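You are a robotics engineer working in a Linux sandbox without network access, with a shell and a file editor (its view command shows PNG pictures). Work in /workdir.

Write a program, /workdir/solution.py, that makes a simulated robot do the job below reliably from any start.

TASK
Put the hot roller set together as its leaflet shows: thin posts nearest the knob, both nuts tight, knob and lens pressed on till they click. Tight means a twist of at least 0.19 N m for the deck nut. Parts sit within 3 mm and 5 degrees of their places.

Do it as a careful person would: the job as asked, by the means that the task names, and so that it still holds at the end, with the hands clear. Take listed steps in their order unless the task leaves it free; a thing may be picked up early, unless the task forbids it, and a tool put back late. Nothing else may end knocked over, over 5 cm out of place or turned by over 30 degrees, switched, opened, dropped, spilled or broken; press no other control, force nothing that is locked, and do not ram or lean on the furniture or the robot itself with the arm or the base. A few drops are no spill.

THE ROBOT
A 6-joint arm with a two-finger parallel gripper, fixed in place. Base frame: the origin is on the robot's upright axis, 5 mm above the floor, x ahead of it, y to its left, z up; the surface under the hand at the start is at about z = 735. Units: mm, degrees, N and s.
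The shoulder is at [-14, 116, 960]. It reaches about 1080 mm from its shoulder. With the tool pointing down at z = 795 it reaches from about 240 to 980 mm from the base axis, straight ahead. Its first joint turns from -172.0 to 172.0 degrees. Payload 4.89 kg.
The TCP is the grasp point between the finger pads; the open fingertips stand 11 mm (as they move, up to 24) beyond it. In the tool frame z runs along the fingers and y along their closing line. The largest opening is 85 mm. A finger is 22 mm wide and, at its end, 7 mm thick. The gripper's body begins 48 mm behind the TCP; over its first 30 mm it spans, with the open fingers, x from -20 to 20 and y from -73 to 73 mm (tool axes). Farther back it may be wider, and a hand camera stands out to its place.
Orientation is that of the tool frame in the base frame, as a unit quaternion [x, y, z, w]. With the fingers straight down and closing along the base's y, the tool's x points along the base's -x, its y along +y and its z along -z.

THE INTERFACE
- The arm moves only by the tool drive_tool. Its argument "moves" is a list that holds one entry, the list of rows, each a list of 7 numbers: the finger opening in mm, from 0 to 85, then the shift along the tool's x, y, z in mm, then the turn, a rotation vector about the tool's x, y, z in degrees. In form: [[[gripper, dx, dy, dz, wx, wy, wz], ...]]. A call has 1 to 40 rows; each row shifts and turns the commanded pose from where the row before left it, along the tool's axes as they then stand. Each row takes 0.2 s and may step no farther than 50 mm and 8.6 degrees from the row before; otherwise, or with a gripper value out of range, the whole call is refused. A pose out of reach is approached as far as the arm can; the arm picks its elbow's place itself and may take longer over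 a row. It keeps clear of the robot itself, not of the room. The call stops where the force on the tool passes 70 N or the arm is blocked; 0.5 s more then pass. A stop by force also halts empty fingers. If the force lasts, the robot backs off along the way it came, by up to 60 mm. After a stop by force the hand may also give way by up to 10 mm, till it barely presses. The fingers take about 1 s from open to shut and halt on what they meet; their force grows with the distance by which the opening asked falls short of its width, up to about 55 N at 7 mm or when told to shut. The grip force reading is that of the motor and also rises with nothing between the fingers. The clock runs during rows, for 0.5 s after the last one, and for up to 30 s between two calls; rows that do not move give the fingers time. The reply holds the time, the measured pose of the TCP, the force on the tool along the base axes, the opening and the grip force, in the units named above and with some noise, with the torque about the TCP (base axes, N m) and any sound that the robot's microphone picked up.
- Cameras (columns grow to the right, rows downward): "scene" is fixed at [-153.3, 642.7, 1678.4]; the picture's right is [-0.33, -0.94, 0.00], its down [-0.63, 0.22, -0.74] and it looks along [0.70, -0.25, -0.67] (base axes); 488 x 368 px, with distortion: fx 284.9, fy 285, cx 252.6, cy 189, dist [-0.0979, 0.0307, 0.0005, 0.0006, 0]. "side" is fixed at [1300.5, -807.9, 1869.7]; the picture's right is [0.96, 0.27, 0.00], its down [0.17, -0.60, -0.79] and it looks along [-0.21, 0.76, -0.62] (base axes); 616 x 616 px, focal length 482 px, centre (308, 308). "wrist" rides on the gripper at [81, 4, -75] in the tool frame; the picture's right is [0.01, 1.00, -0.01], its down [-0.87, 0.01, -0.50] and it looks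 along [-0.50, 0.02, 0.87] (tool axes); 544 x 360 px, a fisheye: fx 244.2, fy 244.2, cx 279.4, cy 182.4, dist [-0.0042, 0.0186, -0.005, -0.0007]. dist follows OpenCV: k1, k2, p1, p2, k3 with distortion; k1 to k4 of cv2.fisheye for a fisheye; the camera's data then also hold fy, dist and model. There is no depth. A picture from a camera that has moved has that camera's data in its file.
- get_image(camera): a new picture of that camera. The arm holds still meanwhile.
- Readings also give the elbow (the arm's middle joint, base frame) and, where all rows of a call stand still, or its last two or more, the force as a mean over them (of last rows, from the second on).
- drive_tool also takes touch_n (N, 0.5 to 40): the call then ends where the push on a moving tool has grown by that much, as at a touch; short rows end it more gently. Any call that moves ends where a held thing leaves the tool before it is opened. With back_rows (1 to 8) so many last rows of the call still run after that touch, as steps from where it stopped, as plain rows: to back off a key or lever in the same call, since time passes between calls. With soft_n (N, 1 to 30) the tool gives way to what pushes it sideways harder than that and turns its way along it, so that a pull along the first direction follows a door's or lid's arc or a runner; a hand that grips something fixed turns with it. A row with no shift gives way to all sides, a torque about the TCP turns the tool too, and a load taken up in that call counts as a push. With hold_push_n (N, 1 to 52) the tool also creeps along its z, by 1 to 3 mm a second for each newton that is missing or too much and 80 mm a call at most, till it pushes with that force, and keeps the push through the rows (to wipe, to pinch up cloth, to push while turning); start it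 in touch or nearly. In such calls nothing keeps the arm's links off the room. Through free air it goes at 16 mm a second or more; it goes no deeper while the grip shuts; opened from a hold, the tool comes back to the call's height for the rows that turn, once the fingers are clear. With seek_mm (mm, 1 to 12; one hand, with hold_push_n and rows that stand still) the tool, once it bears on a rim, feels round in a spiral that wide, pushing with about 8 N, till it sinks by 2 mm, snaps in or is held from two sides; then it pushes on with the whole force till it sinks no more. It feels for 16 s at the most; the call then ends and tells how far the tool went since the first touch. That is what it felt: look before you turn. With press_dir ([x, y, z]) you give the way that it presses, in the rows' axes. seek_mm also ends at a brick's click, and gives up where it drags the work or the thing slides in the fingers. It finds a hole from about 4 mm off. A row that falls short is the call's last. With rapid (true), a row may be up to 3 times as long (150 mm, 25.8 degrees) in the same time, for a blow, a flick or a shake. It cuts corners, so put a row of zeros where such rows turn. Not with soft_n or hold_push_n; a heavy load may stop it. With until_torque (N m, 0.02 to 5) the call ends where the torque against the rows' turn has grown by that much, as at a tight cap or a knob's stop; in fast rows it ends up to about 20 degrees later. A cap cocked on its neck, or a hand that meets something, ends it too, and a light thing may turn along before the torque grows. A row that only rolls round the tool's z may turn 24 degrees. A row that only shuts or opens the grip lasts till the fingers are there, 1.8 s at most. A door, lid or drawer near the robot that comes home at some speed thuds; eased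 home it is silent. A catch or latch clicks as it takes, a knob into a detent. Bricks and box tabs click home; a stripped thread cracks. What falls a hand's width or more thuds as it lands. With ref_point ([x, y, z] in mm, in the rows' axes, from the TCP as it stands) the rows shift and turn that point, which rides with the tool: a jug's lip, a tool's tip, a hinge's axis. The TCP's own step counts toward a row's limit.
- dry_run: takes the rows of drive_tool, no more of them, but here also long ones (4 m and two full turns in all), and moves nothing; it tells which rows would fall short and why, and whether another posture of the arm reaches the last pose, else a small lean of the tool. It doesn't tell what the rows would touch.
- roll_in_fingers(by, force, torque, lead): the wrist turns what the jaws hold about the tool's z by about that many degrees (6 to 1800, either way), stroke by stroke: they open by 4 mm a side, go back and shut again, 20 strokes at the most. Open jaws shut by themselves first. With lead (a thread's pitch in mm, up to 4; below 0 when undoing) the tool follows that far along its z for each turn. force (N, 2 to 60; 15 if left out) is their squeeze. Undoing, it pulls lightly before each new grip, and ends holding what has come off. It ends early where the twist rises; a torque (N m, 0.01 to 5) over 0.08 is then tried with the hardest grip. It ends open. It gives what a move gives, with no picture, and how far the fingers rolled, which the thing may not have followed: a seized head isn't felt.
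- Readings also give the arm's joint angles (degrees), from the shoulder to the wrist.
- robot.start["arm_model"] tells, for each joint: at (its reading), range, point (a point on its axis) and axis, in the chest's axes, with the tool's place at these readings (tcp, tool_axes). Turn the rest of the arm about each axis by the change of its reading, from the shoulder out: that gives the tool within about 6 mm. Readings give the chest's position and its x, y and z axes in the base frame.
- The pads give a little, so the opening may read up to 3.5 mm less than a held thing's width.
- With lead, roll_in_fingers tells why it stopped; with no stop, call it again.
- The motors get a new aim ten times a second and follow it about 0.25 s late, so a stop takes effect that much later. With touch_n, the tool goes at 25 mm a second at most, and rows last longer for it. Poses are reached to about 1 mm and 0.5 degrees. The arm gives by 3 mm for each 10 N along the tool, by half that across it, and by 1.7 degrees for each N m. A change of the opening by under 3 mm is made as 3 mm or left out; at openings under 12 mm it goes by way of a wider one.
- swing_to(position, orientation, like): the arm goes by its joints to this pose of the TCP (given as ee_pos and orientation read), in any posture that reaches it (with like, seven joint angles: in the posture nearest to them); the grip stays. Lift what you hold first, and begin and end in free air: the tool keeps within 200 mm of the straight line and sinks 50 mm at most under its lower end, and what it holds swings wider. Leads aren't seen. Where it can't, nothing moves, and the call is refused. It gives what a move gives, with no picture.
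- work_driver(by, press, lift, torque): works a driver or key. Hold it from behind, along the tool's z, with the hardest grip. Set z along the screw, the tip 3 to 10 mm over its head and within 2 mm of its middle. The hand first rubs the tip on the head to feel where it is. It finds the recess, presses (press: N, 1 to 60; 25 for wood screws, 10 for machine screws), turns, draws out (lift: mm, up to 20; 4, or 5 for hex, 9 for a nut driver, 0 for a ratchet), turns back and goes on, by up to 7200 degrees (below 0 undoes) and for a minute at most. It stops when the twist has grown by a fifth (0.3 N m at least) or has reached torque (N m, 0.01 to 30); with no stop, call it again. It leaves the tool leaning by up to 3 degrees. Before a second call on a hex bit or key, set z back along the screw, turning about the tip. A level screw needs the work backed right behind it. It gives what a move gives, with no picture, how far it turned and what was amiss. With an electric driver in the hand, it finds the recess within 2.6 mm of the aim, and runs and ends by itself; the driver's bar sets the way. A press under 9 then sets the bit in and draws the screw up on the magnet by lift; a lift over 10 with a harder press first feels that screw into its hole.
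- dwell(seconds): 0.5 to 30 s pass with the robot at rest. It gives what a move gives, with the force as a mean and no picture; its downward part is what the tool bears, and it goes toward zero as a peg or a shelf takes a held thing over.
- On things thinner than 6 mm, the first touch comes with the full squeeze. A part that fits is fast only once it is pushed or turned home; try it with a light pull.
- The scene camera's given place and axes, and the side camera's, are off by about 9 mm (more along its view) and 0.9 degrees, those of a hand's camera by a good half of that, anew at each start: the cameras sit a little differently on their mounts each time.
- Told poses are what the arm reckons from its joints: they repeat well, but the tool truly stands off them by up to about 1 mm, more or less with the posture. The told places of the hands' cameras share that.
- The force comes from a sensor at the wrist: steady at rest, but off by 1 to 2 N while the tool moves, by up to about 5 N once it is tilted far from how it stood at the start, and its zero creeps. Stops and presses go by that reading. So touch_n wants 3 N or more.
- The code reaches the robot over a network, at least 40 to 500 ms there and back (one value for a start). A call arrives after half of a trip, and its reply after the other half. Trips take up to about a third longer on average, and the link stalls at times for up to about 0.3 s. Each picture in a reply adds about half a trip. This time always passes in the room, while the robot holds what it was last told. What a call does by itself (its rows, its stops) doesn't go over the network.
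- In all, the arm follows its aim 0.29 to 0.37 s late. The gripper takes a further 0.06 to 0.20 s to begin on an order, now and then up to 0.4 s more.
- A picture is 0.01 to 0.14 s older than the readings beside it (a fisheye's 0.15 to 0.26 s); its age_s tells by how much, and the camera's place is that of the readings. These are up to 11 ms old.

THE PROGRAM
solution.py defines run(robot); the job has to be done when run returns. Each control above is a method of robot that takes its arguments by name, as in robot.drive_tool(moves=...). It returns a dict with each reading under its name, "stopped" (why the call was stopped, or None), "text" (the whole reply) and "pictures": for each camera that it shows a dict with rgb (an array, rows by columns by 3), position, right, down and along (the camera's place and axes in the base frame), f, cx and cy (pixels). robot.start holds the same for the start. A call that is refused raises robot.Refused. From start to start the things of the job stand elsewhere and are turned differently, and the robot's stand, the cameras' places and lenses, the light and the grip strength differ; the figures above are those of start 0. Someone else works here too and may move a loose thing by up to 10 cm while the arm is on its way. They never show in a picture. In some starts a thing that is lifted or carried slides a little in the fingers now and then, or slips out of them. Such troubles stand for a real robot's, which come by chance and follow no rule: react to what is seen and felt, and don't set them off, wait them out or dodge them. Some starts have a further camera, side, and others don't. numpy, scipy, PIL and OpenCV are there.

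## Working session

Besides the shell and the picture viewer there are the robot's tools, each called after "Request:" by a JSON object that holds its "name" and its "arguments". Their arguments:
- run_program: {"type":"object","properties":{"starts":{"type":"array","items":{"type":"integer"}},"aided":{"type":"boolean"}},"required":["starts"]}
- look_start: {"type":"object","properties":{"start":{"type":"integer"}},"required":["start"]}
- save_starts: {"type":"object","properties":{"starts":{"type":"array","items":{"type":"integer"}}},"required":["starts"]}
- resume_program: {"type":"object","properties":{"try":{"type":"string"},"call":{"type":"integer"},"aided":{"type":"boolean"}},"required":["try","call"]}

Start 0 reads:
clock: 0.0
ee_pos: [443.8, 404.8, 1049.1]
orientation: [0.001, 1.0, 0.0, 0.0]
contact_force: [0.0, 0.0, 0.0]
moment: [0.0, 0.0, 0.0]
opening: 85.2
grip_force: 0.1
joint angles: [32.6, 8.1, 0.0, 95.1, 103.3, 90.0, 32.7]
elbow: [107.0, 38.0, 1380.9]
chest position: [0.0, -0.1, 959.9]
chest axes: [[1.0, -0.0003, 0.0], [0.0003, 1.0, 0.0], [0.0, 0.0, 1.0]]
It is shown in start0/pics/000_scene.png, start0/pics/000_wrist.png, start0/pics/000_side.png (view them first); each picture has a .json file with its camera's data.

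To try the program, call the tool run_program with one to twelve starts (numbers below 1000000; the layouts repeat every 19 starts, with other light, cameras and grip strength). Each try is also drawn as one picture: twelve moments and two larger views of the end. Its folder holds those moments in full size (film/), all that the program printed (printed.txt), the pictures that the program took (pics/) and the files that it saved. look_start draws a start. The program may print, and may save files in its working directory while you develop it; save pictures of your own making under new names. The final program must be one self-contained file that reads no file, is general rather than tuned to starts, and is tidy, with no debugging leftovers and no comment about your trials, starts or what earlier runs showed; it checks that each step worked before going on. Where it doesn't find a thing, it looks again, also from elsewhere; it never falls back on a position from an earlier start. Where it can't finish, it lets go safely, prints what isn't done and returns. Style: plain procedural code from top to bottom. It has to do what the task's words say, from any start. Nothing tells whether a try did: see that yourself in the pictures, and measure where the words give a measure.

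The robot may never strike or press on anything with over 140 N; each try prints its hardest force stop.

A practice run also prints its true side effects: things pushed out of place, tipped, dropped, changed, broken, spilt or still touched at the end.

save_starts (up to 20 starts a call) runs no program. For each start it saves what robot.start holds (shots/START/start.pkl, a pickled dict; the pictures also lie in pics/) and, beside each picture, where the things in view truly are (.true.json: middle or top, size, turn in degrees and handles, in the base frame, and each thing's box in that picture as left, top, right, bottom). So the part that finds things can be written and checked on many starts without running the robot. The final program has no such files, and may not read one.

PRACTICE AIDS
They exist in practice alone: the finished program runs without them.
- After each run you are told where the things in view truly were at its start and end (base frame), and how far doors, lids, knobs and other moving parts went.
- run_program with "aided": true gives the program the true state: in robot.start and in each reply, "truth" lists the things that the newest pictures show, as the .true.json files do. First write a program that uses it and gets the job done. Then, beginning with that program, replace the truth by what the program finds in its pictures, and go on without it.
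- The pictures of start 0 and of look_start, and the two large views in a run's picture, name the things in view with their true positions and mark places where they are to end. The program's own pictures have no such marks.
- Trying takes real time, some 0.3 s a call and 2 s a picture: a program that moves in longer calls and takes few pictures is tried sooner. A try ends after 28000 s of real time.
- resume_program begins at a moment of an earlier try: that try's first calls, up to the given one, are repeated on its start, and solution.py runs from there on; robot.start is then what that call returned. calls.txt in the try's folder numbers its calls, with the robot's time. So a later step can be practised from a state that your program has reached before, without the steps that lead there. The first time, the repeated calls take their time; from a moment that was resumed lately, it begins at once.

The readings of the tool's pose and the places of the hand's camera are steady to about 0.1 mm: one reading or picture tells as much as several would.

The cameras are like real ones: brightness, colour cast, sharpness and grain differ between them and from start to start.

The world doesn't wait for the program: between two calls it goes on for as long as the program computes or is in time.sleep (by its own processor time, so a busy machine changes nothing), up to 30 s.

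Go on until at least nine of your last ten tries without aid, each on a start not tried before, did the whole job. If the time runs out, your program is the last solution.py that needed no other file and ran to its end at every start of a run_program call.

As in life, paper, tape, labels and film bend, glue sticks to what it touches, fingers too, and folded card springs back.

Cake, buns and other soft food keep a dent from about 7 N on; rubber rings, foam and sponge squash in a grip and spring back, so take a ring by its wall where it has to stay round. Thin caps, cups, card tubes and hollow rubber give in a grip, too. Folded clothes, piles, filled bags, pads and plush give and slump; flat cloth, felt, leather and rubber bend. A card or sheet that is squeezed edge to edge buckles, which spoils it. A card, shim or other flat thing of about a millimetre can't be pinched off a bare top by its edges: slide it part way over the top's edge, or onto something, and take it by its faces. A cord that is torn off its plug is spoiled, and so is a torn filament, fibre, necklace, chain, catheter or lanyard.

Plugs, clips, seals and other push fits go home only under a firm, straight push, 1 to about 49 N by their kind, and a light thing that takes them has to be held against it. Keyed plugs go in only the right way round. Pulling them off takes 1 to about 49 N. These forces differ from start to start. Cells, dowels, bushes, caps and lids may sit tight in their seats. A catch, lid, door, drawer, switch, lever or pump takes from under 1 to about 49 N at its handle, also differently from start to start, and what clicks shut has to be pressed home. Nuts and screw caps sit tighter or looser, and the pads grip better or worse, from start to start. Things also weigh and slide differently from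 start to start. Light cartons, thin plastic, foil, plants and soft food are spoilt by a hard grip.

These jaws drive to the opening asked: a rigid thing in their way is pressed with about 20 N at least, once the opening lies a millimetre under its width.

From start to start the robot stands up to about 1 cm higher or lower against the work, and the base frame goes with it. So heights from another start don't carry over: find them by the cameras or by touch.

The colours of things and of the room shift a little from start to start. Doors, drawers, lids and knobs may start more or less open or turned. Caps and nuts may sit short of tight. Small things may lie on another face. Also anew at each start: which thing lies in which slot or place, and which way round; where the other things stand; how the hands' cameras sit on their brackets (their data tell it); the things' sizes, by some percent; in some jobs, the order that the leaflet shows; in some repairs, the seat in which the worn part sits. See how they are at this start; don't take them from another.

```bash
cd /workdir; ls -laR . | head -50; for f in start0/pics/*.json; do echo $f; cat $f; echo; done; nproc; free -g; python3 -c "import cv2, numpy, scipy; print(cv2.__version__, numpy.__version__, scipy.__version__)"
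```

```text
.:
total 16
drwxr-xr-x  4 agent agent 4096 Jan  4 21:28 .
drwxr-xr-x 22 root  root  4096 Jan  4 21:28 ..
drwxr-xr-x  2 agent agent 4096 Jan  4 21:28 pics
drwxr-xr-x  3 agent agent 4096 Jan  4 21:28 start0

./pics:
total 8
drwxr-xr-x 2 agent agent 4096 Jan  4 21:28 .
drwxr-xr-x 4 agent agent 4096 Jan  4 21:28 ..

./start0:
total 12
drwxr-xr-x 3 agent agent 4096 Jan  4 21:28 .
drwxr-xr-x 4 agent agent 4096 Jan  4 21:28 ..
drwxr-xr-x 2 agent agent 4096 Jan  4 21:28 pics

./start0/pics:
total 1340
drwxr-xr-x 2 agent agent   4096 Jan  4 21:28 .
drwxr-xr-x 3 agent agent   4096 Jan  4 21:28 ..
-rw-r--r-- 1 agent agent    276 Jan  1  1970 000_scene.json
-rw-r--r-- 1 agent agent 308310 Jan  1  1970 000_scene.png
-rw-r--r-- 1 agent agent    195 Jan  1  1970 000_side.json
-rw-r--r-- 1 agent agent 742330 Jan  1  1970 000_side.png
-rw-r--r-- 1 agent agent    273 Jan  1  1970 000_wrist.json
-rw-r--r-- 1 agent agent 293093 Jan  1  1970 000_wrist.png
start0/pics/000_scene.json
{"position": [-153.3, 642.7, 1678.4], "right": [-0.3304, -0.9438, 0.0], "down": [-0.6299, 0.2205, -0.7447], "along": [0.7029, -0.2461, -0.6674], "f": 284.9, "cx": 252.6, "cy": 189.0, "fy": 285.0, "dist": [-0.0979, 0.0307, 0.0005, 0.0006, 0], "model": "radial", "age_s": 0.064}
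start0/pics/000_side.json
{"position": [1300.5, -807.9, 1869.7], "right": [0.9629, 0.2699, 0.0], "down": [0.167, -0.5956, -0.7857], "along": [-0.2121, 0.7566, -0.6186], "f": 482.1, "cx": 308.0, "cy": 308.0, "age_s": 0.05}
start0/pics/000_wrist.json
{"position": [362.1, 409.2, 1123.9], "right": [-0.0137, 0.9999, 0.0109], "down": [0.8672, 0.0064, 0.4979], "along": [0.4977, 0.0163, -0.8672], "f": 244.2, "cx": 279.4, "cy": 182.4, "fy": 244.2, "dist": [-0.0042, 0.0186, -0.005, -0.0007], "model": "fisheye", "age_s": 0.206}
2
               total        used        free      shared  buff/cache   available
Mem:               3           0           3           0           0           3
Swap:              0           0           0
4.12.0 2.3.5 1.16.1
```

View /workdir/start0/pics/000_scene.png

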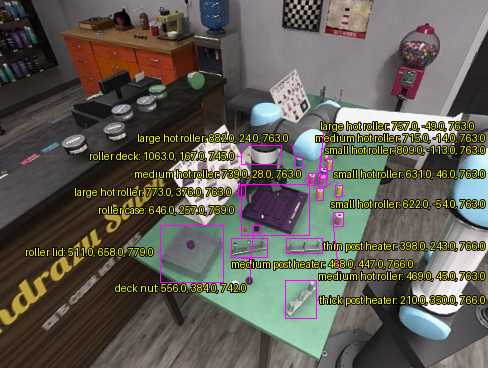

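View /workdir/start0/pics/000_wrist.png

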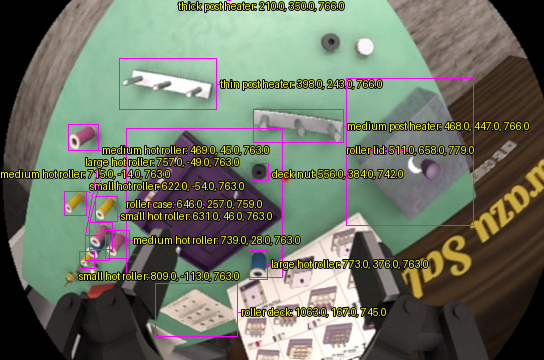

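View /workdir/start0/pics/000_side.png

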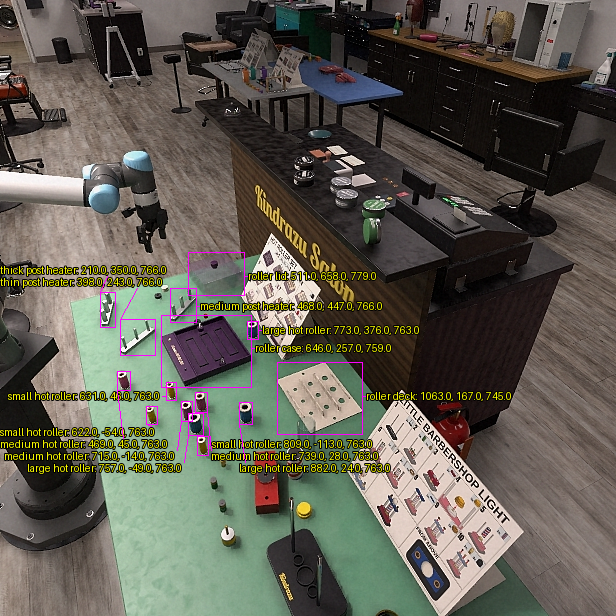

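Request:
{"name": "save_starts", "arguments": {"starts": [0,1,2,3,4,5,6,7,8,9,10,11,12,13,14,15,16,17,18,19]}}

```text
shots/0: start.pkl, pics/000_scene.true.json, pics/000_wrist.true.json, pics/000_side.true.json
shots/1: start.pkl, pics/000_scene.true.json, pics/000_wrist.true.json, pics/000_side.true.json
shots/2: start.pkl, pics/000_scene.true.json, pics/000_wrist.true.json, pics/000_side.true.json
shots/3: start.pkl, pics/000_scene.true.json, pics/000_wrist.true.json, pics/000_side.true.json
shots/4: start.pkl, pics/000_scene.true.json, pics/000_wrist.true.json, pics/000_side.true.json
shots/5: start.pkl, pics/000_scene.true.json, pics/000_wrist.true.json, pics/000_side.true.json
shots/6: start.pkl, pics/000_scene.true.json, pics/000_wrist.true.json, pics/000_side.true.json
shots/7: start.pkl, pics/000_scene.true.json, pics/000_wrist.true.json, pics/000_side.true.json
shots/8: start.pkl, pics/000_scene.true.json, pics/000_wrist.true.json, pics/000_side.true.json
shots/9: start.pkl, pics/000_scene.true.json, pics/000_wrist.true.json, pics/000_side.true.json
shots/10: start.pkl, pics/000_scene.true.json, pics/000_wrist.true.json, pics/000_side.true.json
shots/11: start.pkl, pics/000_scene.true.json, pics/000_wrist.true.json, pics/000_side.true.json
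shots/12: start.pkl, pics/000_scene.true.json, pics/000_wrist.true.json, pics/000_side.true.json
shots/13: start.pkl, pics/000_scene.true.json, pics/000_wrist.true.json, pics/000_side.true.json
shots/14: start.pkl, pics/000_scene.true.json, pics/000_wrist.true.json, pics/000_side.true.json
shots/15: start.pkl, pics/000_scene.true.json, pics/000_wrist.true.json, pics/000_side.true.json
shots/16: start.pkl, pics/000_scene.true.json, pics/000_wrist.true.json, pics/000_side.true.json
shots/17: start.pkl, pics/000_scene.true.json, pics/000_wrist.true.json, pics/000_side.true.json
shots/18: start.pkl, pics/000_scene.true.json, pics/000_wrist.true.json, pics/000_side.true.json
shots/19: start.pkl, pics/000_scene.true.json, pics/000_wrist.true.json, pics/000_side.true.json
```

```bash
cd /workdir; ls -R shots/0; for c in scene wrist side; do echo $c; python3 -c "
import json
d=json.load(open('shots/0/pics/000_$c.true.json'))
print(type(d))
if isinstance(d,dict):
    for k,v in d.items():
        if isinstance(v,list):
            print(k)
            for x in v: print('  ',x)
        else: print(k,v)
else:
    for x in d: print(x)
"; done; python3 -c "
import pickle
d=pickle.load(open('shots/0/start.pkl','rb'))
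for k,v in d.items():
    if k=='pictures':
        for c,p in v.items(): print(c,{a:(b.shape if a=='rgb' else b) for a,b in p.items()})
    else: print(k,v)
"
```

```text
shots/0:
pics
start.pkl

shots/0/pics:
000_scene.json
000_scene.png
000_scene.true.json
000_side.json
000_side.png
000_side.true.json
000_wrist.json
000_wrist.png
000_wrist.true.json
scene
<class 'dict'>
time_s 0.0
things
   {'name': 'roller case', 'centre': [646.0, 257.0, 759.0], 'size': [244.0, 230.0, 49.0], 'yaw': -45.0, 'tilt': 0, 'foot_top_z': [735.0, 783.0], 'box': [241, 184, 309, 235]}
   {'name': 'thin post heater', 'centre': [398.0, 243.0, 766.0], 'size': [141.0, 23.0, 62.0], 'yaw': 74.0, 'tilt': 0, 'foot_top_z': [735.0, 797.0], 'box': [286, 238, 322, 253]}
   {'name': 'small hot roller', 'centre': [622.0, -54.0, 763.0], 'size': [21.0, 21.0, 57.0], 'yaw': 115.0, 'tilt': 0, 'foot_top_z': [735.0, 791.0], 'box': [335, 185, 342, 196]}
   {'name': 'small hot roller', 'centre': [809.0, -113.0, 763.0], 'size': [21.0, 21.0, 57.0], 'yaw': 76.0, 'tilt': 0, 'foot_top_z': [735.0, 791.0], 'box': [326, 159, 332, 170]}
   {'name': 'small hot roller', 'centre': [631.0, 46.0, 763.0], 'size': [21.0, 21.0, 57.0], 'yaw': 60.0, 'tilt': 0, 'foot_top_z': [735.0, 791.0], 'box': [316, 188, 323, 200]}
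   {'name': 'medium post heater', 'centre': [468.0, 447.0, 766.0], 'size': [141.0, 23.0, 62.0], 'yaw': 83.0, 'tilt': 0, 'foot_top_z': [735.0, 797.0], 'box': [231, 238, 267, 257]}
   {'name': 'medium hot roller', 'centre': [469.0, 45.0, 763.0], 'size': [27.0, 27.0, 57.0], 'yaw': 85.0, 'tilt': 0, 'foot_top_z': [735.0, 791.0], 'box': [333, 212, 343, 226]}
   {'name': 'medium hot roller', 'centre': [715.0, -14.0, 763.0], 'size': [27.0, 27.0, 57.0], 'yaw': 11.0, 'tilt': 0, 'foot_top_z': [735.0, 791.0], 'box': [318, 174, 326, 186]}
   {'name': 'medium hot roller', 'centre': [739.0, 28.0, 763.0], 'size': [27.0, 27.0, 57.0], 'yaw': -63.0, 'tilt': 0, 'foot_top_z': [735.0, 791.0], 'box': [308, 173, 315, 185]}
   {'name': 'thick post heater', 'centre': [210.0, 350.0, 766.0], 'size': [141.0, 23.0, 62.0], 'yaw': 114.0, 'tilt': 0, 'foot_top_z': [735.0, 797.0], 'box': [285, 280, 316, 318]}
   {'name': 'large hot roller', 'centre': [773.0, 376.0, 763.0], 'size': [33.0, 33.0, 57.0], 'yaw': -165.0, 'tilt': 0, 'foot_top_z': [735.0, 791.0], 'box': [238, 185, 245, 198]}
   {'name': 'large hot roller', 'centre': [882.0, 24.0, 763.0], 'size': [33.0, 33.0, 57.0], 'yaw': 118.0, 'tilt': 0, 'foot_top_z': [735.0, 791.0], 'box': [295, 157, 302, 168]}
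   {'name': 'large hot roller', 'centre': [757.0, -49.0, 763.0], 'size': [33.0, 33.0, 57.0], 'yaw': -156.0, 'tilt': 0, 'foot_top_z': [735.0, 791.0], 'box': [320, 167, 327, 179]}
   {'name': 'roller deck', 'centre': [1063.0, 167.0, 745.0], 'size': [232.0, 176.0, 21.0], 'yaw': -47.0, 'tilt': 0, 'foot_top_z': [735.0, 756.0], 'box': [241, 145, 281, 164]}
   {'name': 'roller lid', 'centre': [511.0, 658.0, 779.0], 'size': [168.0, 168.0, 90.0], 'yaw': -42.0, 'tilt': 0, 'foot_top_z': [735.0, 824.0], 'box': [160, 225, 223, 282]}
   {'name': 'deck nut', 'centre': [556.0, 384.0, 742.0], 'size': [26.0, 26.0, 15.0], 'yaw': 26.0, 'tilt': 0, 'foot_top_z': [735.0, 749.0], 'box': [253, 225, 260, 232]}
wrist
<class 'dict'>
time_s 0.0
things
   {'name': 'roller case', 'centre': [646.0, 257.0, 759.0], 'size': [244.0, 230.0, 49.0], 'yaw': -45.0, 'tilt': 0, 'foot_top_z': [735.0, 783.0], 'box': [126, 128, 282, 277]}
   {'name': 'thin post heater', 'centre': [398.0, 243.0, 766.0], 'size': [141.0, 23.0, 62.0], 'yaw': 74.0, 'tilt': 0, 'foot_top_z': [735.0, 797.0], 'box': [119, 58, 216, 109]}
   {'name': 'small hot roller', 'centre': [622.0, -54.0, 763.0], 'size': [21.0, 21.0, 57.0], 'yaw': 115.0, 'tilt': 0, 'foot_top_z': [735.0, 791.0], 'box': [64, 191, 86, 215]}
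   {'name': 'small hot roller', 'centre': [809.0, -113.0, 763.0], 'size': [21.0, 21.0, 57.0], 'yaw': 76.0, 'tilt': 0, 'foot_top_z': [735.0, 791.0], 'box': [79, 251, 94, 268]}
   {'name': 'small hot roller', 'centre': [631.0, 46.0, 763.0], 'size': [21.0, 21.0, 57.0], 'yaw': 60.0, 'tilt': 0, 'foot_top_z': [735.0, 791.0], 'box': [95, 196, 117, 221]}
   {'name': 'medium post heater', 'centre': [468.0, 447.0, 766.0], 'size': [141.0, 23.0, 62.0], 'yaw': 83.0, 'tilt': 0, 'foot_top_z': [735.0, 797.0], 'box': [253, 109, 343, 142]}
   {'name': 'medium hot roller', 'centre': [469.0, 45.0, 763.0], 'size': [27.0, 27.0, 57.0], 'yaw': 85.0, 'tilt': 0, 'foot_top_z': [735.0, 791.0], 'box': [68, 124, 98, 150]}
   {'name': 'medium hot roller', 'centre': [715.0, -14.0, 763.0], 'size': [27.0, 27.0, 57.0], 'yaw': 11.0, 'tilt': 0, 'foot_top_z': [735.0, 791.0], 'box': [89, 222, 112, 249]}
   {'name': 'medium hot roller', 'centre': [739.0, 28.0, 763.0], 'size': [27.0, 27.0, 57.0], 'yaw': -63.0, 'tilt': 0, 'foot_top_z': [735.0, 791.0], 'box': [105, 230, 129, 258]}
   {'name': 'thick post heater', 'centre': [210.0, 350.0, 766.0], 'size': [141.0, 23.0, 62.0], 'yaw': 114.0, 'tilt': 0, 'foot_top_z': [735.0, 797.0], 'box': [178, -74, 283, -8]}
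   {'name': 'large hot roller', 'centre': [773.0, 376.0, 763.0], 'size': [33.0, 33.0, 57.0], 'yaw': -165.0, 'tilt': 0, 'foot_top_z': [735.0, 791.0], 'box': [249, 250, 267, 279]}
   {'name': 'large hot roller', 'centre': [882.0, 24.0, 763.0], 'size': [33.0, 33.0, 57.0], 'yaw': 118.0, 'tilt': 0, 'foot_top_z': [735.0, 791.0]}
   {'name': 'large hot roller', 'centre': [757.0, -49.0, 763.0], 'size': [33.0, 33.0, 57.0], 'yaw': -156.0, 'tilt': 0, 'foot_top_z': [735.0, 791.0], 'box': [85, 235, 109, 260]}
   {'name': 'roller deck', 'centre': [1063.0, 167.0, 745.0], 'size': [232.0, 176.0, 21.0], 'yaw': -47.0, 'tilt': 0, 'foot_top_z': [735.0, 756.0], 'box': [155, 283, 237, 336]}
   {'name': 'roller lid', 'centre': [511.0, 658.0, 779.0], 'size': [168.0, 168.0, 90.0], 'yaw': -42.0, 'tilt': 0, 'foot_top_z': [735.0, 824.0], 'box': [346, 78, 473, 225]}
   {'name': 'deck nut', 'centre': [556.0, 384.0, 742.0], 'size': [26.0, 26.0, 15.0], 'yaw': 26.0, 'tilt': 0, 'foot_top_z': [735.0, 749.0], 'box': [251, 163, 268, 180]}
side
<class 'dict'>
time_s 0.0
things
   {'name': 'roller case', 'centre': [646.0, 257.0, 759.0], 'size': [244.0, 230.0, 49.0], 'yaw': -45.0, 'tilt': 0, 'foot_top_z': [735.0, 783.0], 'box': [161, 315, 251, 387]}
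   {'name': 'thin post heater', 'centre': [398.0, 243.0, 766.0], 'size': [141.0, 23.0, 62.0], 'yaw': 74.0, 'tilt': 0, 'foot_top_z': [735.0, 797.0], 'box': [120, 319, 155, 355]}
   {'name': 'small hot roller', 'centre': [622.0, -54.0, 763.0], 'size': [21.0, 21.0, 57.0], 'yaw': 115.0, 'tilt': 0, 'foot_top_z': [735.0, 791.0], 'box': [146, 406, 157, 424]}
   {'name': 'small hot roller', 'centre': [809.0, -113.0, 763.0], 'size': [21.0, 21.0, 57.0], 'yaw': 76.0, 'tilt': 0, 'foot_top_z': [735.0, 791.0], 'box': [197, 436, 208, 455]}
   {'name': 'small hot roller', 'centre': [631.0, 46.0, 763.0], 'size': [21.0, 21.0, 57.0], 'yaw': 60.0, 'tilt': 0, 'foot_top_z': [735.0, 791.0], 'box': [166, 382, 176, 400]}
   {'name': 'medium post heater', 'centre': [468.0, 447.0, 766.0], 'size': [141.0, 23.0, 62.0], 'yaw': 83.0, 'tilt': 0, 'foot_top_z': [735.0, 797.0], 'box': [170, 288, 196, 322]}
   {'name': 'medium hot roller', 'centre': [469.0, 45.0, 763.0], 'size': [27.0, 27.0, 57.0], 'yaw': 85.0, 'tilt': 0, 'foot_top_z': [735.0, 791.0], 'box': [117, 371, 130, 390]}
   {'name': 'medium hot roller', 'centre': [715.0, -14.0, 763.0], 'size': [27.0, 27.0, 57.0], 'yaw': 11.0, 'tilt': 0, 'foot_top_z': [735.0, 791.0], 'box': [181, 401, 192, 421]}
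   {'name': 'medium hot roller', 'centre': [739.0, 28.0, 763.0], 'size': [27.0, 27.0, 57.0], 'yaw': -63.0, 'tilt': 0, 'foot_top_z': [735.0, 791.0], 'box': [195, 392, 207, 412]}
   {'name': 'thick post heater', 'centre': [210.0, 350.0, 766.0], 'size': [141.0, 23.0, 62.0], 'yaw': 114.0, 'tilt': 0, 'foot_top_z': [735.0, 797.0], 'box': [100, 292, 115, 327]}
   {'name': 'large hot roller', 'centre': [773.0, 376.0, 763.0], 'size': [33.0, 33.0, 57.0], 'yaw': -165.0, 'tilt': 0, 'foot_top_z': [735.0, 791.0], 'box': [247, 321, 258, 339]}
   {'name': 'large hot roller', 'centre': [882.0, 24.0, 763.0], 'size': [33.0, 33.0, 57.0], 'yaw': 118.0, 'tilt': 0, 'foot_top_z': [735.0, 791.0], 'box': [239, 402, 252, 424]}
   {'name': 'large hot roller', 'centre': [757.0, -49.0, 763.0], 'size': [33.0, 33.0, 57.0], 'yaw': -156.0, 'tilt': 0, 'foot_top_z': [735.0, 791.0], 'box': [188, 413, 203, 435]}
   {'name': 'roller deck', 'centre': [1063.0, 167.0, 745.0], 'size': [232.0, 176.0, 21.0], 'yaw': -47.0, 'tilt': 0, 'foot_top_z': [735.0, 756.0], 'box': [277, 362, 362, 434]}
   {'name': 'roller lid', 'centre': [511.0, 658.0, 779.0], 'size': [168.0, 168.0, 90.0], 'yaw': -42.0, 'tilt': 0, 'foot_top_z': [735.0, 824.0], 'box': [188, 252, 244, 295]}
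   {'name': 'deck nut', 'centre': [556.0, 384.0, 742.0], 'size': [26.0, 26.0, 15.0], 'yaw': 26.0, 'tilt': 0, 'foot_top_z': [735.0, 749.0]}
stopped None
text clock: 0.0
ee_pos: [443.8, 404.8, 1049.1]
orientation: [0.001, 1.0, 0.0, 0.0]
contact_force: [0.0, 0.0, 0.0]
moment: [0.0, 0.0, 0.0]
opening: 85.2
grip_force: 0.1
joint angles: [32.6, 8.1, 0.0, 95.1, 103.3, 90.0, 32.7]
elbow: [107.0, 38.0, 1380.9]
chest position: [0.0, -0.1, 959.9]
chest axes: [[1.0, -0.0003, 0.0], [0.0003, 1.0, 0.0], [0.0, 0.0, 1.0]]
clock 0.0
ee_pos [443.8, 404.8, 1049.1]
orientation [0.001, 1.0, 0.0, 0.0]
contact_force [0.0, 0.0, 0.0]
moment [0.0, 0.0, 0.0]
opening 85.2
grip_force 0.1
joint angles [32.6, 8.1, 0.0, 95.1, 103.3, 90.0, 32.7]
elbow [107.0, 38.0, 1380.9]
chest position [0.0, -0.1, 959.9]
chest axes [[1.0, -0.0003, 0.0], [0.0003, 1.0, 0.0], [0.0, 0.0, 1.0]]
scene {'position': array([-153.3,  642.7, 1678.4]), 'right': array([-0.3304, -0.9438,  0.    ]), 'down': array([-0.6299,  0.2205, -0.7447]), 'along': array([ 0.7029, -0.2461, -0.6674]), 'f': 284.9, 'cx': 252.6, 'cy': 189.0, 'fy': 285.0, 'dist': array([-0.0979,  0.0307,  0.0005,  0.0006,  0.    ]), 'model': 'radial', 'age_s': 0.064, 'rgb': (368, 488, 3)}
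wrist {'position': array([ 362.1,  409.2, 1123.9]), 'right': array([-0.0137,  0.9999,  0.0109]), 'down': array([0.8672, 0.0064, 0.4979]), 'along': array([ 0.4977,  0.0163, -0.8672]), 'f': 244.2, 'cx': 279.4, 'cy': 182.4, 'fy': 244.2, 'dist': array([-0.0042,  0.0186, -0.005 , -0.0007]), 'model': 'fisheye', 'age_s': 0.206, 'rgb': (360, 544, 3)}
side {'position': array([1300.5, -807.9, 1869.7]), 'right': array([0.9629, 0.2699, 0.    ]), 'down': array([ 0.167 , -0.5956, -0.7857]), 'along': array([-0.2121,  0.7566, -0.6186]), 'f': 482.1, 'cx': 308.0, 'cy': 308.0, 'age_s': 0.05, 'rgb': (616, 616, 3)}
arm_model {'at': [32.62, 8.11, 0.0, 95.12, 103.26, 89.99, 32.67], 'range': [[-170.0, 170.0], [-95.0, 112.0], [0.0, 0.0], [2.0, 164.0], [-66.0, 273.0], [-170.0, 170.0], [-175.0, 175.0]], 'point': [[60.0, 0.0, 0.0], [-14.4, 116.2, 0.0], [-14.4, 116.2, 0.0], [106.7, 38.2, 420.8], [428.1, 243.9, 331.1], [359.6, 350.9, 331.1], [443.9, 404.9, 231.1]], 'axis': [[0.0, 0.0, 1.0], [-0.5391, 0.8422, 0.0], [0.0, 0.0, 0.0], [-0.5391, 0.8422, 0.0], [0.5391, -0.8422, 0.0], [-0.8422, -0.5391, -0.0006], [0.0004, 0.0005, -1.0]], 'slides': [False, False, False, False, False, False, False], 'tcp': [443.9, 404.9, 89.1], 'tool_axes': [[-1.0, 0.0008, -0.0004], [0.0008, 1.0, 0.0005], [0.0004, 0.0005, -1.0]]}
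```

```bash
cd /workdir; mkdir -p v; cat > up.py <<'E'
import sys, cv2
src,dst=sys.argv[1],sys.argv[2]
s=float(sys.argv[3])
im=cv2.imread(src)
if len(sys.argv)>4:
    x0,y0,x1,y1=map(int,sys.argv[4:8]); im=im[y0:y1,x0:x1]
cv2.imwrite(dst,cv2.resize(im,None,fx=s,fy=s,interpolation=cv2.INTER_CUBIC))
E
python3 up.py shots/0/pics/000_wrist.png v/a.png 2.5; python3 up.py shots/0/pics/000_side.png v/b.png 4 80 230 400 480
python3 - <<'E'
import json
for s in range(20):
    T={}
    for c in ['scene','wrist','side']:
        try: d=json.load(open(f'/workdir/shots/{s}/pics/000_{c}.true.json'))
        except: continue
        for t in d['things']:
            T[(t['name'],tuple(t['centre']))]=t
    print(s, '; '.join(f"{t['name'].replace('hot roller','').replace('post heater','H').replace('roller ','')} {int(t['centre'][0])},{int(t['centre'][1])} y{int(t['yaw'])}"+(f" T{t['tilt']}" if t['tilt'] else '') for k,t in sorted(T.items()) if 'hot' not in t['name'] or t['tilt']), [ (t['size'],t['foot_top_z']) for t in T.values() if t['name']=='roller case'])
E
```

```text
0 deck nut 556,384 y26; medium H 468,447 y83; case 646,257 y-45; deck 1063,167 y-47; lid 511,658 y-42; thick H 210,350 y114; thin H 398,243 y74 [([244.0, 230.0, 49.0], [735.0, 783.0])]
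1 deck nut 272,517 y104; medium H 411,466 y-70; case 697,399 y-50; deck 981,221 y-48; lid 495,716 y-107; thick H 363,395 y110; thin H 436,562 y134 [([265.0, 250.0, 53.0], [742.0, 795.0])]
2 deck nut 112,649 y20; medium H 212,610 y-48; case 424,442 y-122; deck 763,301 y50; lid 344,813 y-25; thick H 273,633 y-31; thin H 217,529 y-47 [([251.0, 237.0, 50.0], [733.0, 783.0])]
3 deck nut 196,774 y179; medium H 262,686 y-40; case 494,524 y-41; deck 854,322 y45; lid 346,836 y-45; thick H 292,437 y-13; thin H 169,599 y47 [([257.0, 243.0, 52.0], [742.0, 793.0])]
4 deck nut 452,226 y-177; medium H 761,245 y-107; case 783,3 y-94; deck 862,-403 y-43; lid 905,316 y-95; thick H 515,118 y91; thin H 696,266 y-85 [([252.0, 238.0, 51.0], [745.0, 796.0])]
5 deck nut 254,389 y-157; medium H 379,735 y149; case 525,445 y-40; deck 951,365 y43; lid 450,833 y-116; thick H 322,548 y145; thin H 375,636 y-49 [([236.0, 222.0, 47.0], [747.0, 794.0])]
6 deck nut 304,446 y146; medium H 322,366 y54; case 599,472 y-56; deck 914,244 y44; lid 448,815 y-32; thick H 298,640 y160; thin H 395,676 y125 [([253.0, 239.0, 51.0], [733.0, 784.0])]
7 deck nut 113,512 y175; medium H 427,623 y-139; case 526,390 y-64; deck 862,234 y39; lid 453,827 y51; thick H 320,537 y-34; thin H 173,404 y-54 [([257.0, 243.0, 52.0], [735.0, 787.0])]
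8 deck nut 33,671 y-145; medium H 288,657 y132; case 447,472 y-45; deck 793,415 y-149; lid 288,872 y-37; thick H -1,450 y-20; thin H 205,569 y-78 [([235.0, 222.0, 47.0], [738.0, 785.0])]
9 deck nut 807,92 y-135; medium H 756,3 y85; case 758,-245 y173; deck 820,-661 y-98; lid 969,19 y-75; thick H 691,-16 y-103; thin H 600,37 y-169 [([235.0, 222.0, 47.0], [742.0, 790.0])]
10 deck nut 395,740 y92; medium H 563,695 y-33; case 678,491 y-62; deck 1002,286 y-44; lid 639,855 y17; thick H 471,652 y116; thin H 439,596 y126 [([240.0, 226.0, 48.0], [734.0, 782.0])]
11 deck nut 470,661 y108; medium H 138,637 y32; case 439,472 y-54; deck 758,277 y-62; lid 362,839 y-83; thick H 189,411 y130; thin H 131,754 y-146 [([232.0, 219.0, 46.0], [745.0, 792.0])]
12 deck nut 639,399 y78; medium H 563,296 y-107; case 646,83 y-91; deck 797,-251 y101; lid 763,400 y-94; thick H 457,249 y-147; thin H 389,46 y-94 [([240.0, 226.0, 48.0], [738.0, 786.0])]
13 deck nut 193,581 y59; medium H 374,535 y-44; case 586,399 y44; deck 928,263 y-137; lid 386,771 y136; thick H 461,641 y30; thin H 319,480 y-32 [([257.0, 243.0, 52.0], [745.0, 797.0])]
14 deck nut 65,540 y36; medium H 161,514 y32; case 476,444 y-54; deck 883,257 y-131; lid 418,812 y-110; thick H 275,592 y-20; thin H 267,334 y-53 [([235.0, 222.0, 47.0], [744.0, 791.0])]
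15 deck nut 704,42 y56; medium H 858,-139 y33; case 669,-352 y-121; deck 555,-738 y142; lid 1047,-230 y39; thick H 748,-112 y-172; thin H 633,-52 y89 [([251.0, 237.0, 50.0], [745.0, 795.0])]
16 deck nut 808,-77 y165; medium H 373,271 y73; case 685,74 y-81; deck 852,-250 y-65; lid 892,422 y-99; thick H 631,404 y77; thin H 509,276 y98 [([238.0, 224.0, 48.0], [743.0, 790.0])]
17 deck nut 93,431 y112; medium H 205,623 y9; case 433,528 y-43; deck 776,352 y-43; lid 365,943 y-143; thick H 282,696 y-2; thin H 1,590 y88 [([246.0, 232.0, 49.0], [739.0, 788.0])]
18 deck nut 33,647 y87; medium H 112,841 y41; case 405,639 y-50; deck 849,480 y37; lid 290,948 y-55; thick H 280,736 y-136; thin H 93,516 y153 [([231.0, 218.0, 46.0], [749.0, 796.0])]
19 deck nut 556,384 y26; medium H 468,447 y83; case 646,257 y-45; deck 1063,167 y-47; lid 511,658 y-41; thick H 210,350 y114; thin H 397,243 y74 [([244.0, 230.0, 49.0], [735.0, 783.0])]
```

View /workdir/v/a.png

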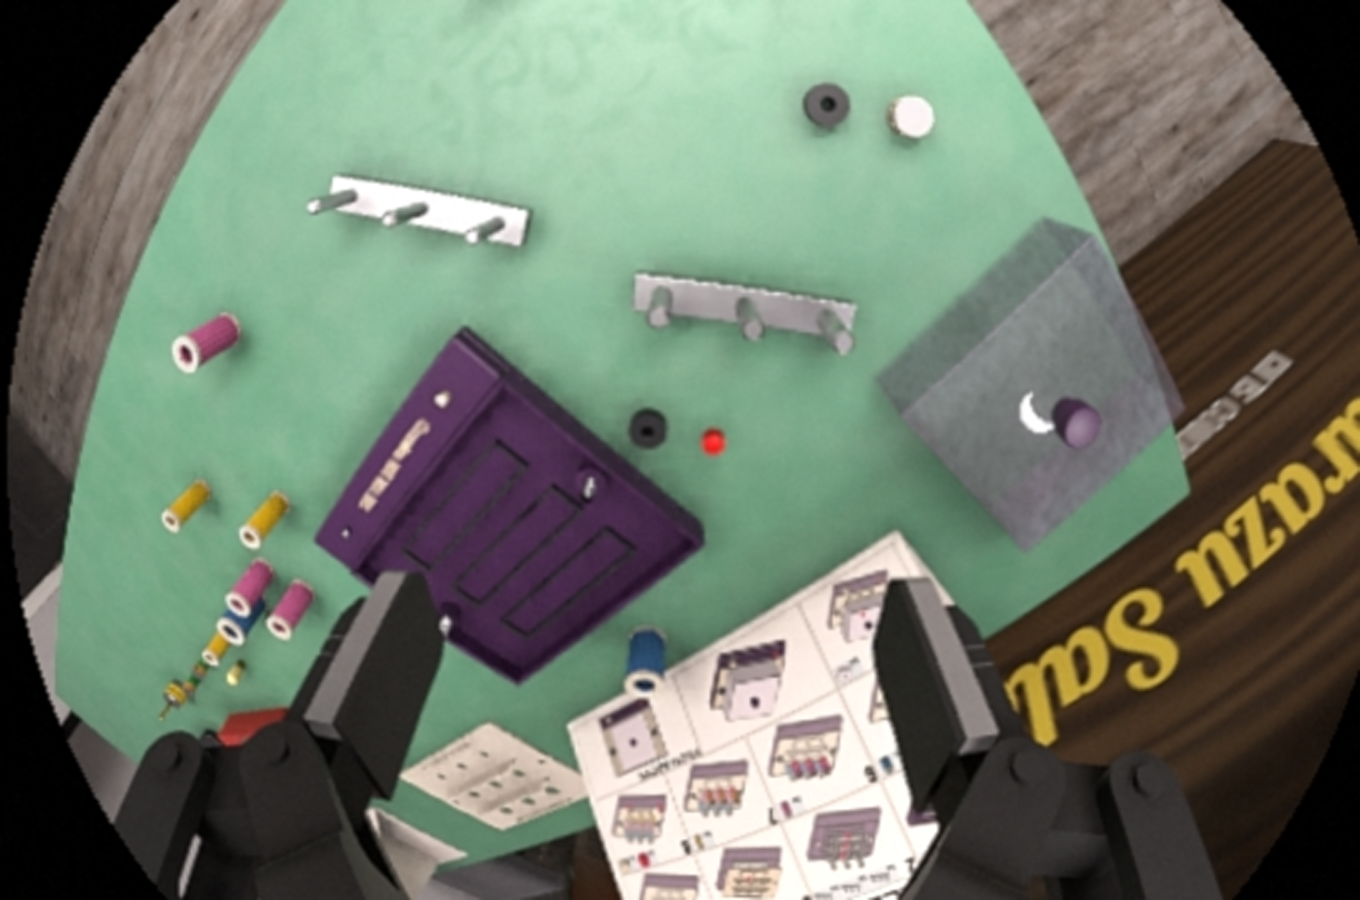

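View /workdir/v/b.png

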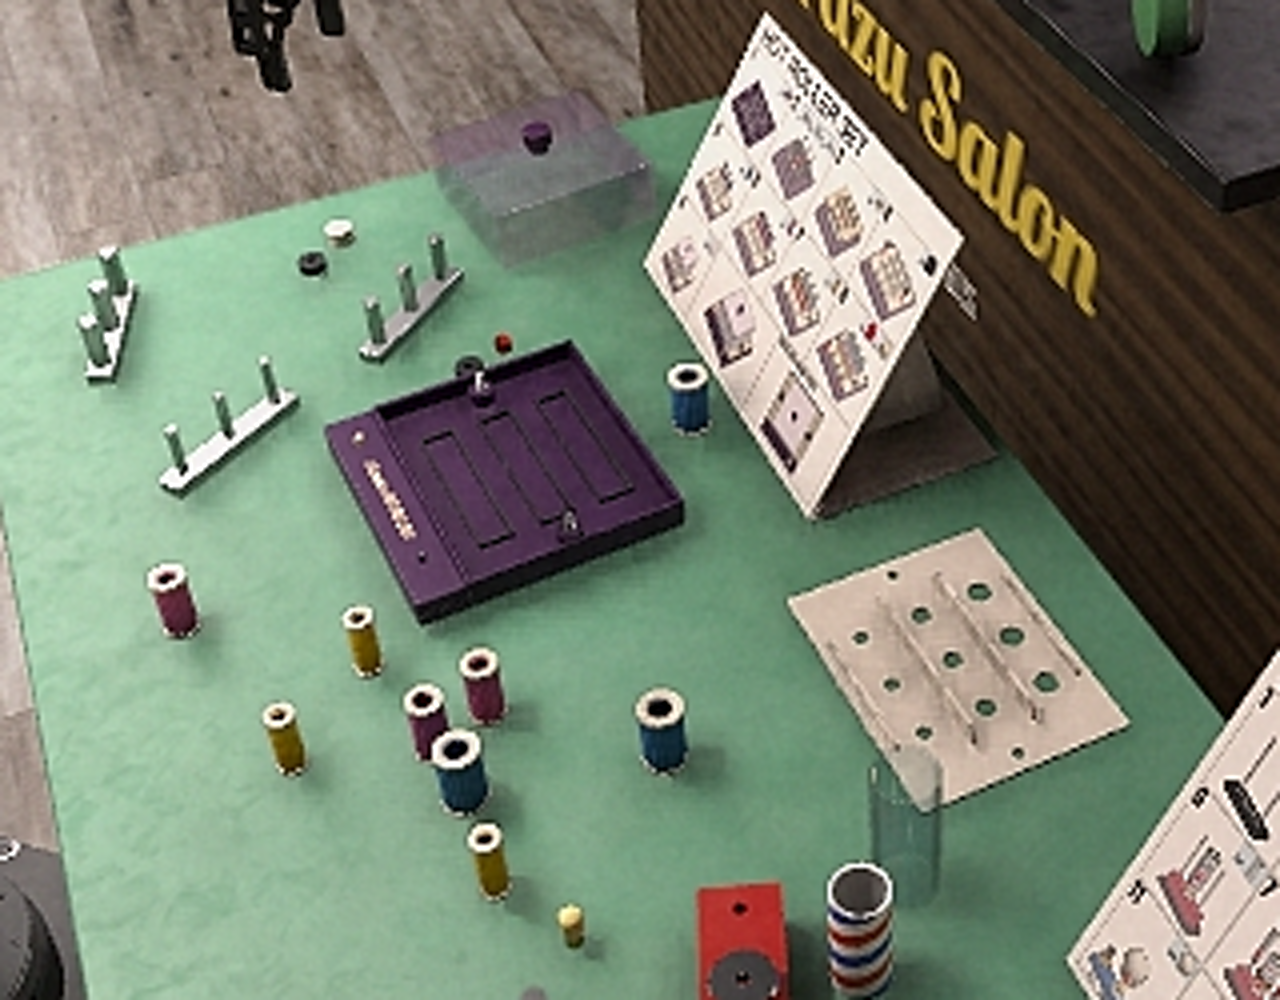

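```bash
cd /workdir; python3 - <<'E'
import cv2, numpy as np, pickle
def mont(ims,n):
    h=max(i.shape[0] for i in ims); w=max(i.shape[1] for i in ims)
    ims=[cv2.copyMakeBorder(i,0,h-i.shape[0],0,w-i.shape[1],cv2.BORDER_CONSTANT) for i in ims]
    while len(ims)%n: ims.append(np.zeros_like(ims[0]))
    return np.vstack([np.hstack(ims[i:i+n]) for i in range(0,len(ims),n)])
for c in ['wrist','scene']:
  for k,r in enumerate([range(1,10),range(10,19)]):
    ims=[]
    for s in r:
        im=cv2.imread(f'shots/{s}/pics/000_{c}.png'); cv2.putText(im,str(s),(5,20),0,0.7,(0,255,255),2); ims.append(im)
    cv2.imwrite(f'v/{c}{k}.png',mont(ims,3))
for s in range(20):
    d=pickle.load(open(f'shots/{s}/start.pkl','rb'))
    print(s,d['ee_pos'],d['orientation'],d['joint angles'],[ (c,p['rgb'].shape[:2],p['f']) for c,p in d['pictures'].items()], d['pictures']['scene']['position'], d['pictures']['wrist']['position']-np.array(d['ee_pos']))
E
```

```text
0 [443.8, 404.8, 1049.1] [0.001, 1.0, 0.0, 0.0] [32.6, 8.1, 0.0, 95.1, 103.3, 90.0, 32.7] [('scene', (368, 488), 284.9), ('wrist', (360, 544), 244.2), ('side', (616, 616), 482.1)] [-153.3  642.7 1678.4] [-81.7   4.4  74.8]
1 [220.2, 531.2, 1000.8] [0.001, 1.0, -0.001, -0.001] [59.2, 9.6, 0.0, 100.6, 110.1, 90.0, 59.4] [('scene', (368, 488), 454.8), ('wrist', (360, 544), 243.5), ('side', (616, 616), 386.9)] [ 1164.3 -1180.9  2012.4] [-78.7  -3.6  78.2]
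2 [577.4, -23.7, 982.8] [-0.001, 1.0, 0.0, 0.0] [-17.6, 5.6, 0.0, 108.2, 113.8, 90.0, -17.7] [('scene', (368, 488), 389.4), ('wrist', (360, 544), 227.2), ('side', (616, 616), 434.0)] [-639.3  754.1 2009.6] [-85.8  -1.2  79.7]
3 [483.8, 334.0, 1078.5] [0.001, 1.0, -0.001, 0.0] [23.9, 4.9, 0.0, 94.4, 99.2, 90.1, 24.0] [('scene', (368, 488), 464.0), ('wrist', (360, 544), 232.0), ('side', (616, 616), 401.1)] [  883.1 -1025.8  1981.6] [-79.   -5.4  80.8]
4 [319.4, -445.5, 1069.8] [0.0, 1.0, 0.0, 0.0] [-74.9, 1.7, 0.0, 99.0, 100.7, 90.0, -74.8] [('scene', (368, 488), 364.1), ('wrist', (360, 544), 225.0), ('side', (616, 616), 443.4)] [ 330.7  903.6 2055.2] [-81.6   4.9  78.3]
5 [479.8, 271.7, 1000.3] [0.0, 1.0, 0.0, 0.0] [17.4, 2.2, 0.0, 109.1, 111.3, 90.0, 17.4] [('scene', (368, 488), 437.1), ('wrist', (360, 544), 234.8), ('side', (616, 616), 452.2)] [-983.8  715.5 2108. ] [-83.4  -4.6  75.2]
6 [386.6, 444.3, 1074.5] [-0.001, 1.0, 0.0, 0.0] [39.6, 6.6, 0.0, 93.1, 99.6, 90.0, 39.5] [('scene', (368, 488), 386.2), ('wrist', (360, 544), 226.3), ('side', (616, 616), 451.2)] [ 934.1 -584.3 2043.5] [-81.2  -4.2  80.7]
7 [304.9, 427.5, 1009.7] [0.0, 1.0, 0.0, -0.001] [44.4, 0.8, 0.0, 109.0, 109.7, 89.9, 44.3] [('scene', (368, 488), 454.8), ('wrist', (360, 544), 252.9), ('side', (616, 616), 846.2)] [ 1023.9 -1112.1  2053.2] [-77.8  -1.7  79.7]
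8 [245.7, 586.4, 998.1] [0.0, 1.0, 0.0, 0.0] [59.9, 17.6, 0.0, 90.9, 108.5, 90.0, 59.9] [('scene', (368, 488), 450.3), ('wrist', (360, 544), 228.3), ('side', (616, 616), 401.9)] [ 764.4 -833.5 2306.2] [-83.1   3.1  80.6]
9 [248.0, -499.8, 1038.4] [0.0, 1.0, 0.0, 0.0] [-83.9, 5.3, 0.0, 100.0, 105.2, 90.0, -83.9] [('scene', (368, 488), 320.2), ('wrist', (360, 544), 228.6), ('side', (616, 616), 846.2)] [ 417.   621.8 1675.3] [-75.9  -3.3  72.3]
10 [538.0, 156.8, 1004.4] [0.0, 1.0, 0.002, 0.0] [2.6, 2.4, 0.0, 108.2, 110.6, 89.8, 2.6] [('scene', (368, 488), 421.9), ('wrist', (360, 544), 231.1), ('side', (616, 616), 846.2)] [-487.4  716.9 1805.9] [-84.    6.1  77.3]
11 [432.0, 322.0, 1033.2] [-0.001, 1.0, 0.0, -0.001] [25.0, -0.4, 0.0, 106.6, 106.2, 90.0, 25.0] [('scene', (368, 488), 400.9), ('wrist', (360, 544), 228.9), ('side', (616, 616), 427.6)] [-700.2  852.8 1882.8] [-77.5  -4.9  77. ]
12 [419.3, -307.2, 1038.5] [0.0, 1.0, 0.0, 0.0] [-57.0, -3.4, 0.0, 108.7, 105.3, 90.0, -57.0] [('scene', (368, 488), 395.7), ('wrist', (360, 544), 223.8), ('side', (616, 616), 746.8)] [ 772.8 1365.5 2063.8] [-78.   -2.6  80.9]
13 [313.4, 310.5, 1087.2] [0.0, 1.0, 0.0, 0.0] [31.2, -15.4, 0.0, 111.3, 96.0, 90.0, 31.2] [('scene', (368, 488), 386.1), ('wrist', (360, 544), 224.8), ('side', (616, 616), 594.5)] [-701.2  599.1 1852.7] [-82.7   2.1  79.7]
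14 [380.3, 326.5, 1060.0] [-0.001, 1.0, 0.0, 0.0] [28.5, -6.3, 0.0, 108.1, 101.8, 90.0, 28.4] [('scene', (368, 488), 454.8), ('wrist', (360, 544), 235.5), ('side', (616, 616), 358.1)] [-999.5  875.7 1979.7] [-83.7  -5.9  79. ]
15 [576.5, -155.9, 1076.7] [0.001, 1.0, 0.0, 0.0] [-31.2, 4.9, 0.0, 94.6, 99.5, 90.0, -31.1] [('scene', (368, 488), 277.0), ('wrist', (360, 544), 230.8), ('side', (616, 616), 481.8)] [ 124.1 -989.3 1938.2] [-87.    1.6  80.6]
16 [586.8, 112.6, 1021.3] [0.0, 1.0, 0.0, 0.0] [-2.4, 6.6, 0.0, 101.1, 107.6, 90.0, -2.4] [('scene', (368, 488), 378.2), ('wrist', (360, 544), 244.8), ('side', (616, 616), 711.4)] [ 173.3 -995.3 1896.1] [-84.6   6.1  80.7]
17 [409.0, 223.3, 1055.8] [0.0, 1.0, 0.0, 0.0] [13.7, -12.6, 0.0, 113.9, 101.3, 90.0, 13.7] [('scene', (368, 488), 374.5), ('wrist', (360, 544), 225.7), ('side', (616, 616), 846.2)] [-755.5  724.  1823. ] [-78.8   3.8  78.2]
18 [502.5, 394.5, 1026.7] [0.0, 1.0, 0.0, 0.0] [28.6, 13.5, 0.0, 91.9, 105.5, 89.9, 28.7] [('scene', (368, 488), 307.7), ('wrist', (360, 544), 235.7), ('side', (616, 616), 663.0)] [-360.2 1104.  1637.3] [-81.1   5.2  80. ]
19 [600.2, -25.5, 993.6] [0.0, 1.0, 0.0, 0.0] [-17.0, 8.1, 0.0, 103.7, 111.8, 90.0, -17.0] [('scene', (368, 488), 286.2), ('wrist', (360, 544), 251.2), ('side', (616, 616), 824.3)] [ 702.9 1297.7 1983.3] [-79.1  -2.3  74.6]
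```

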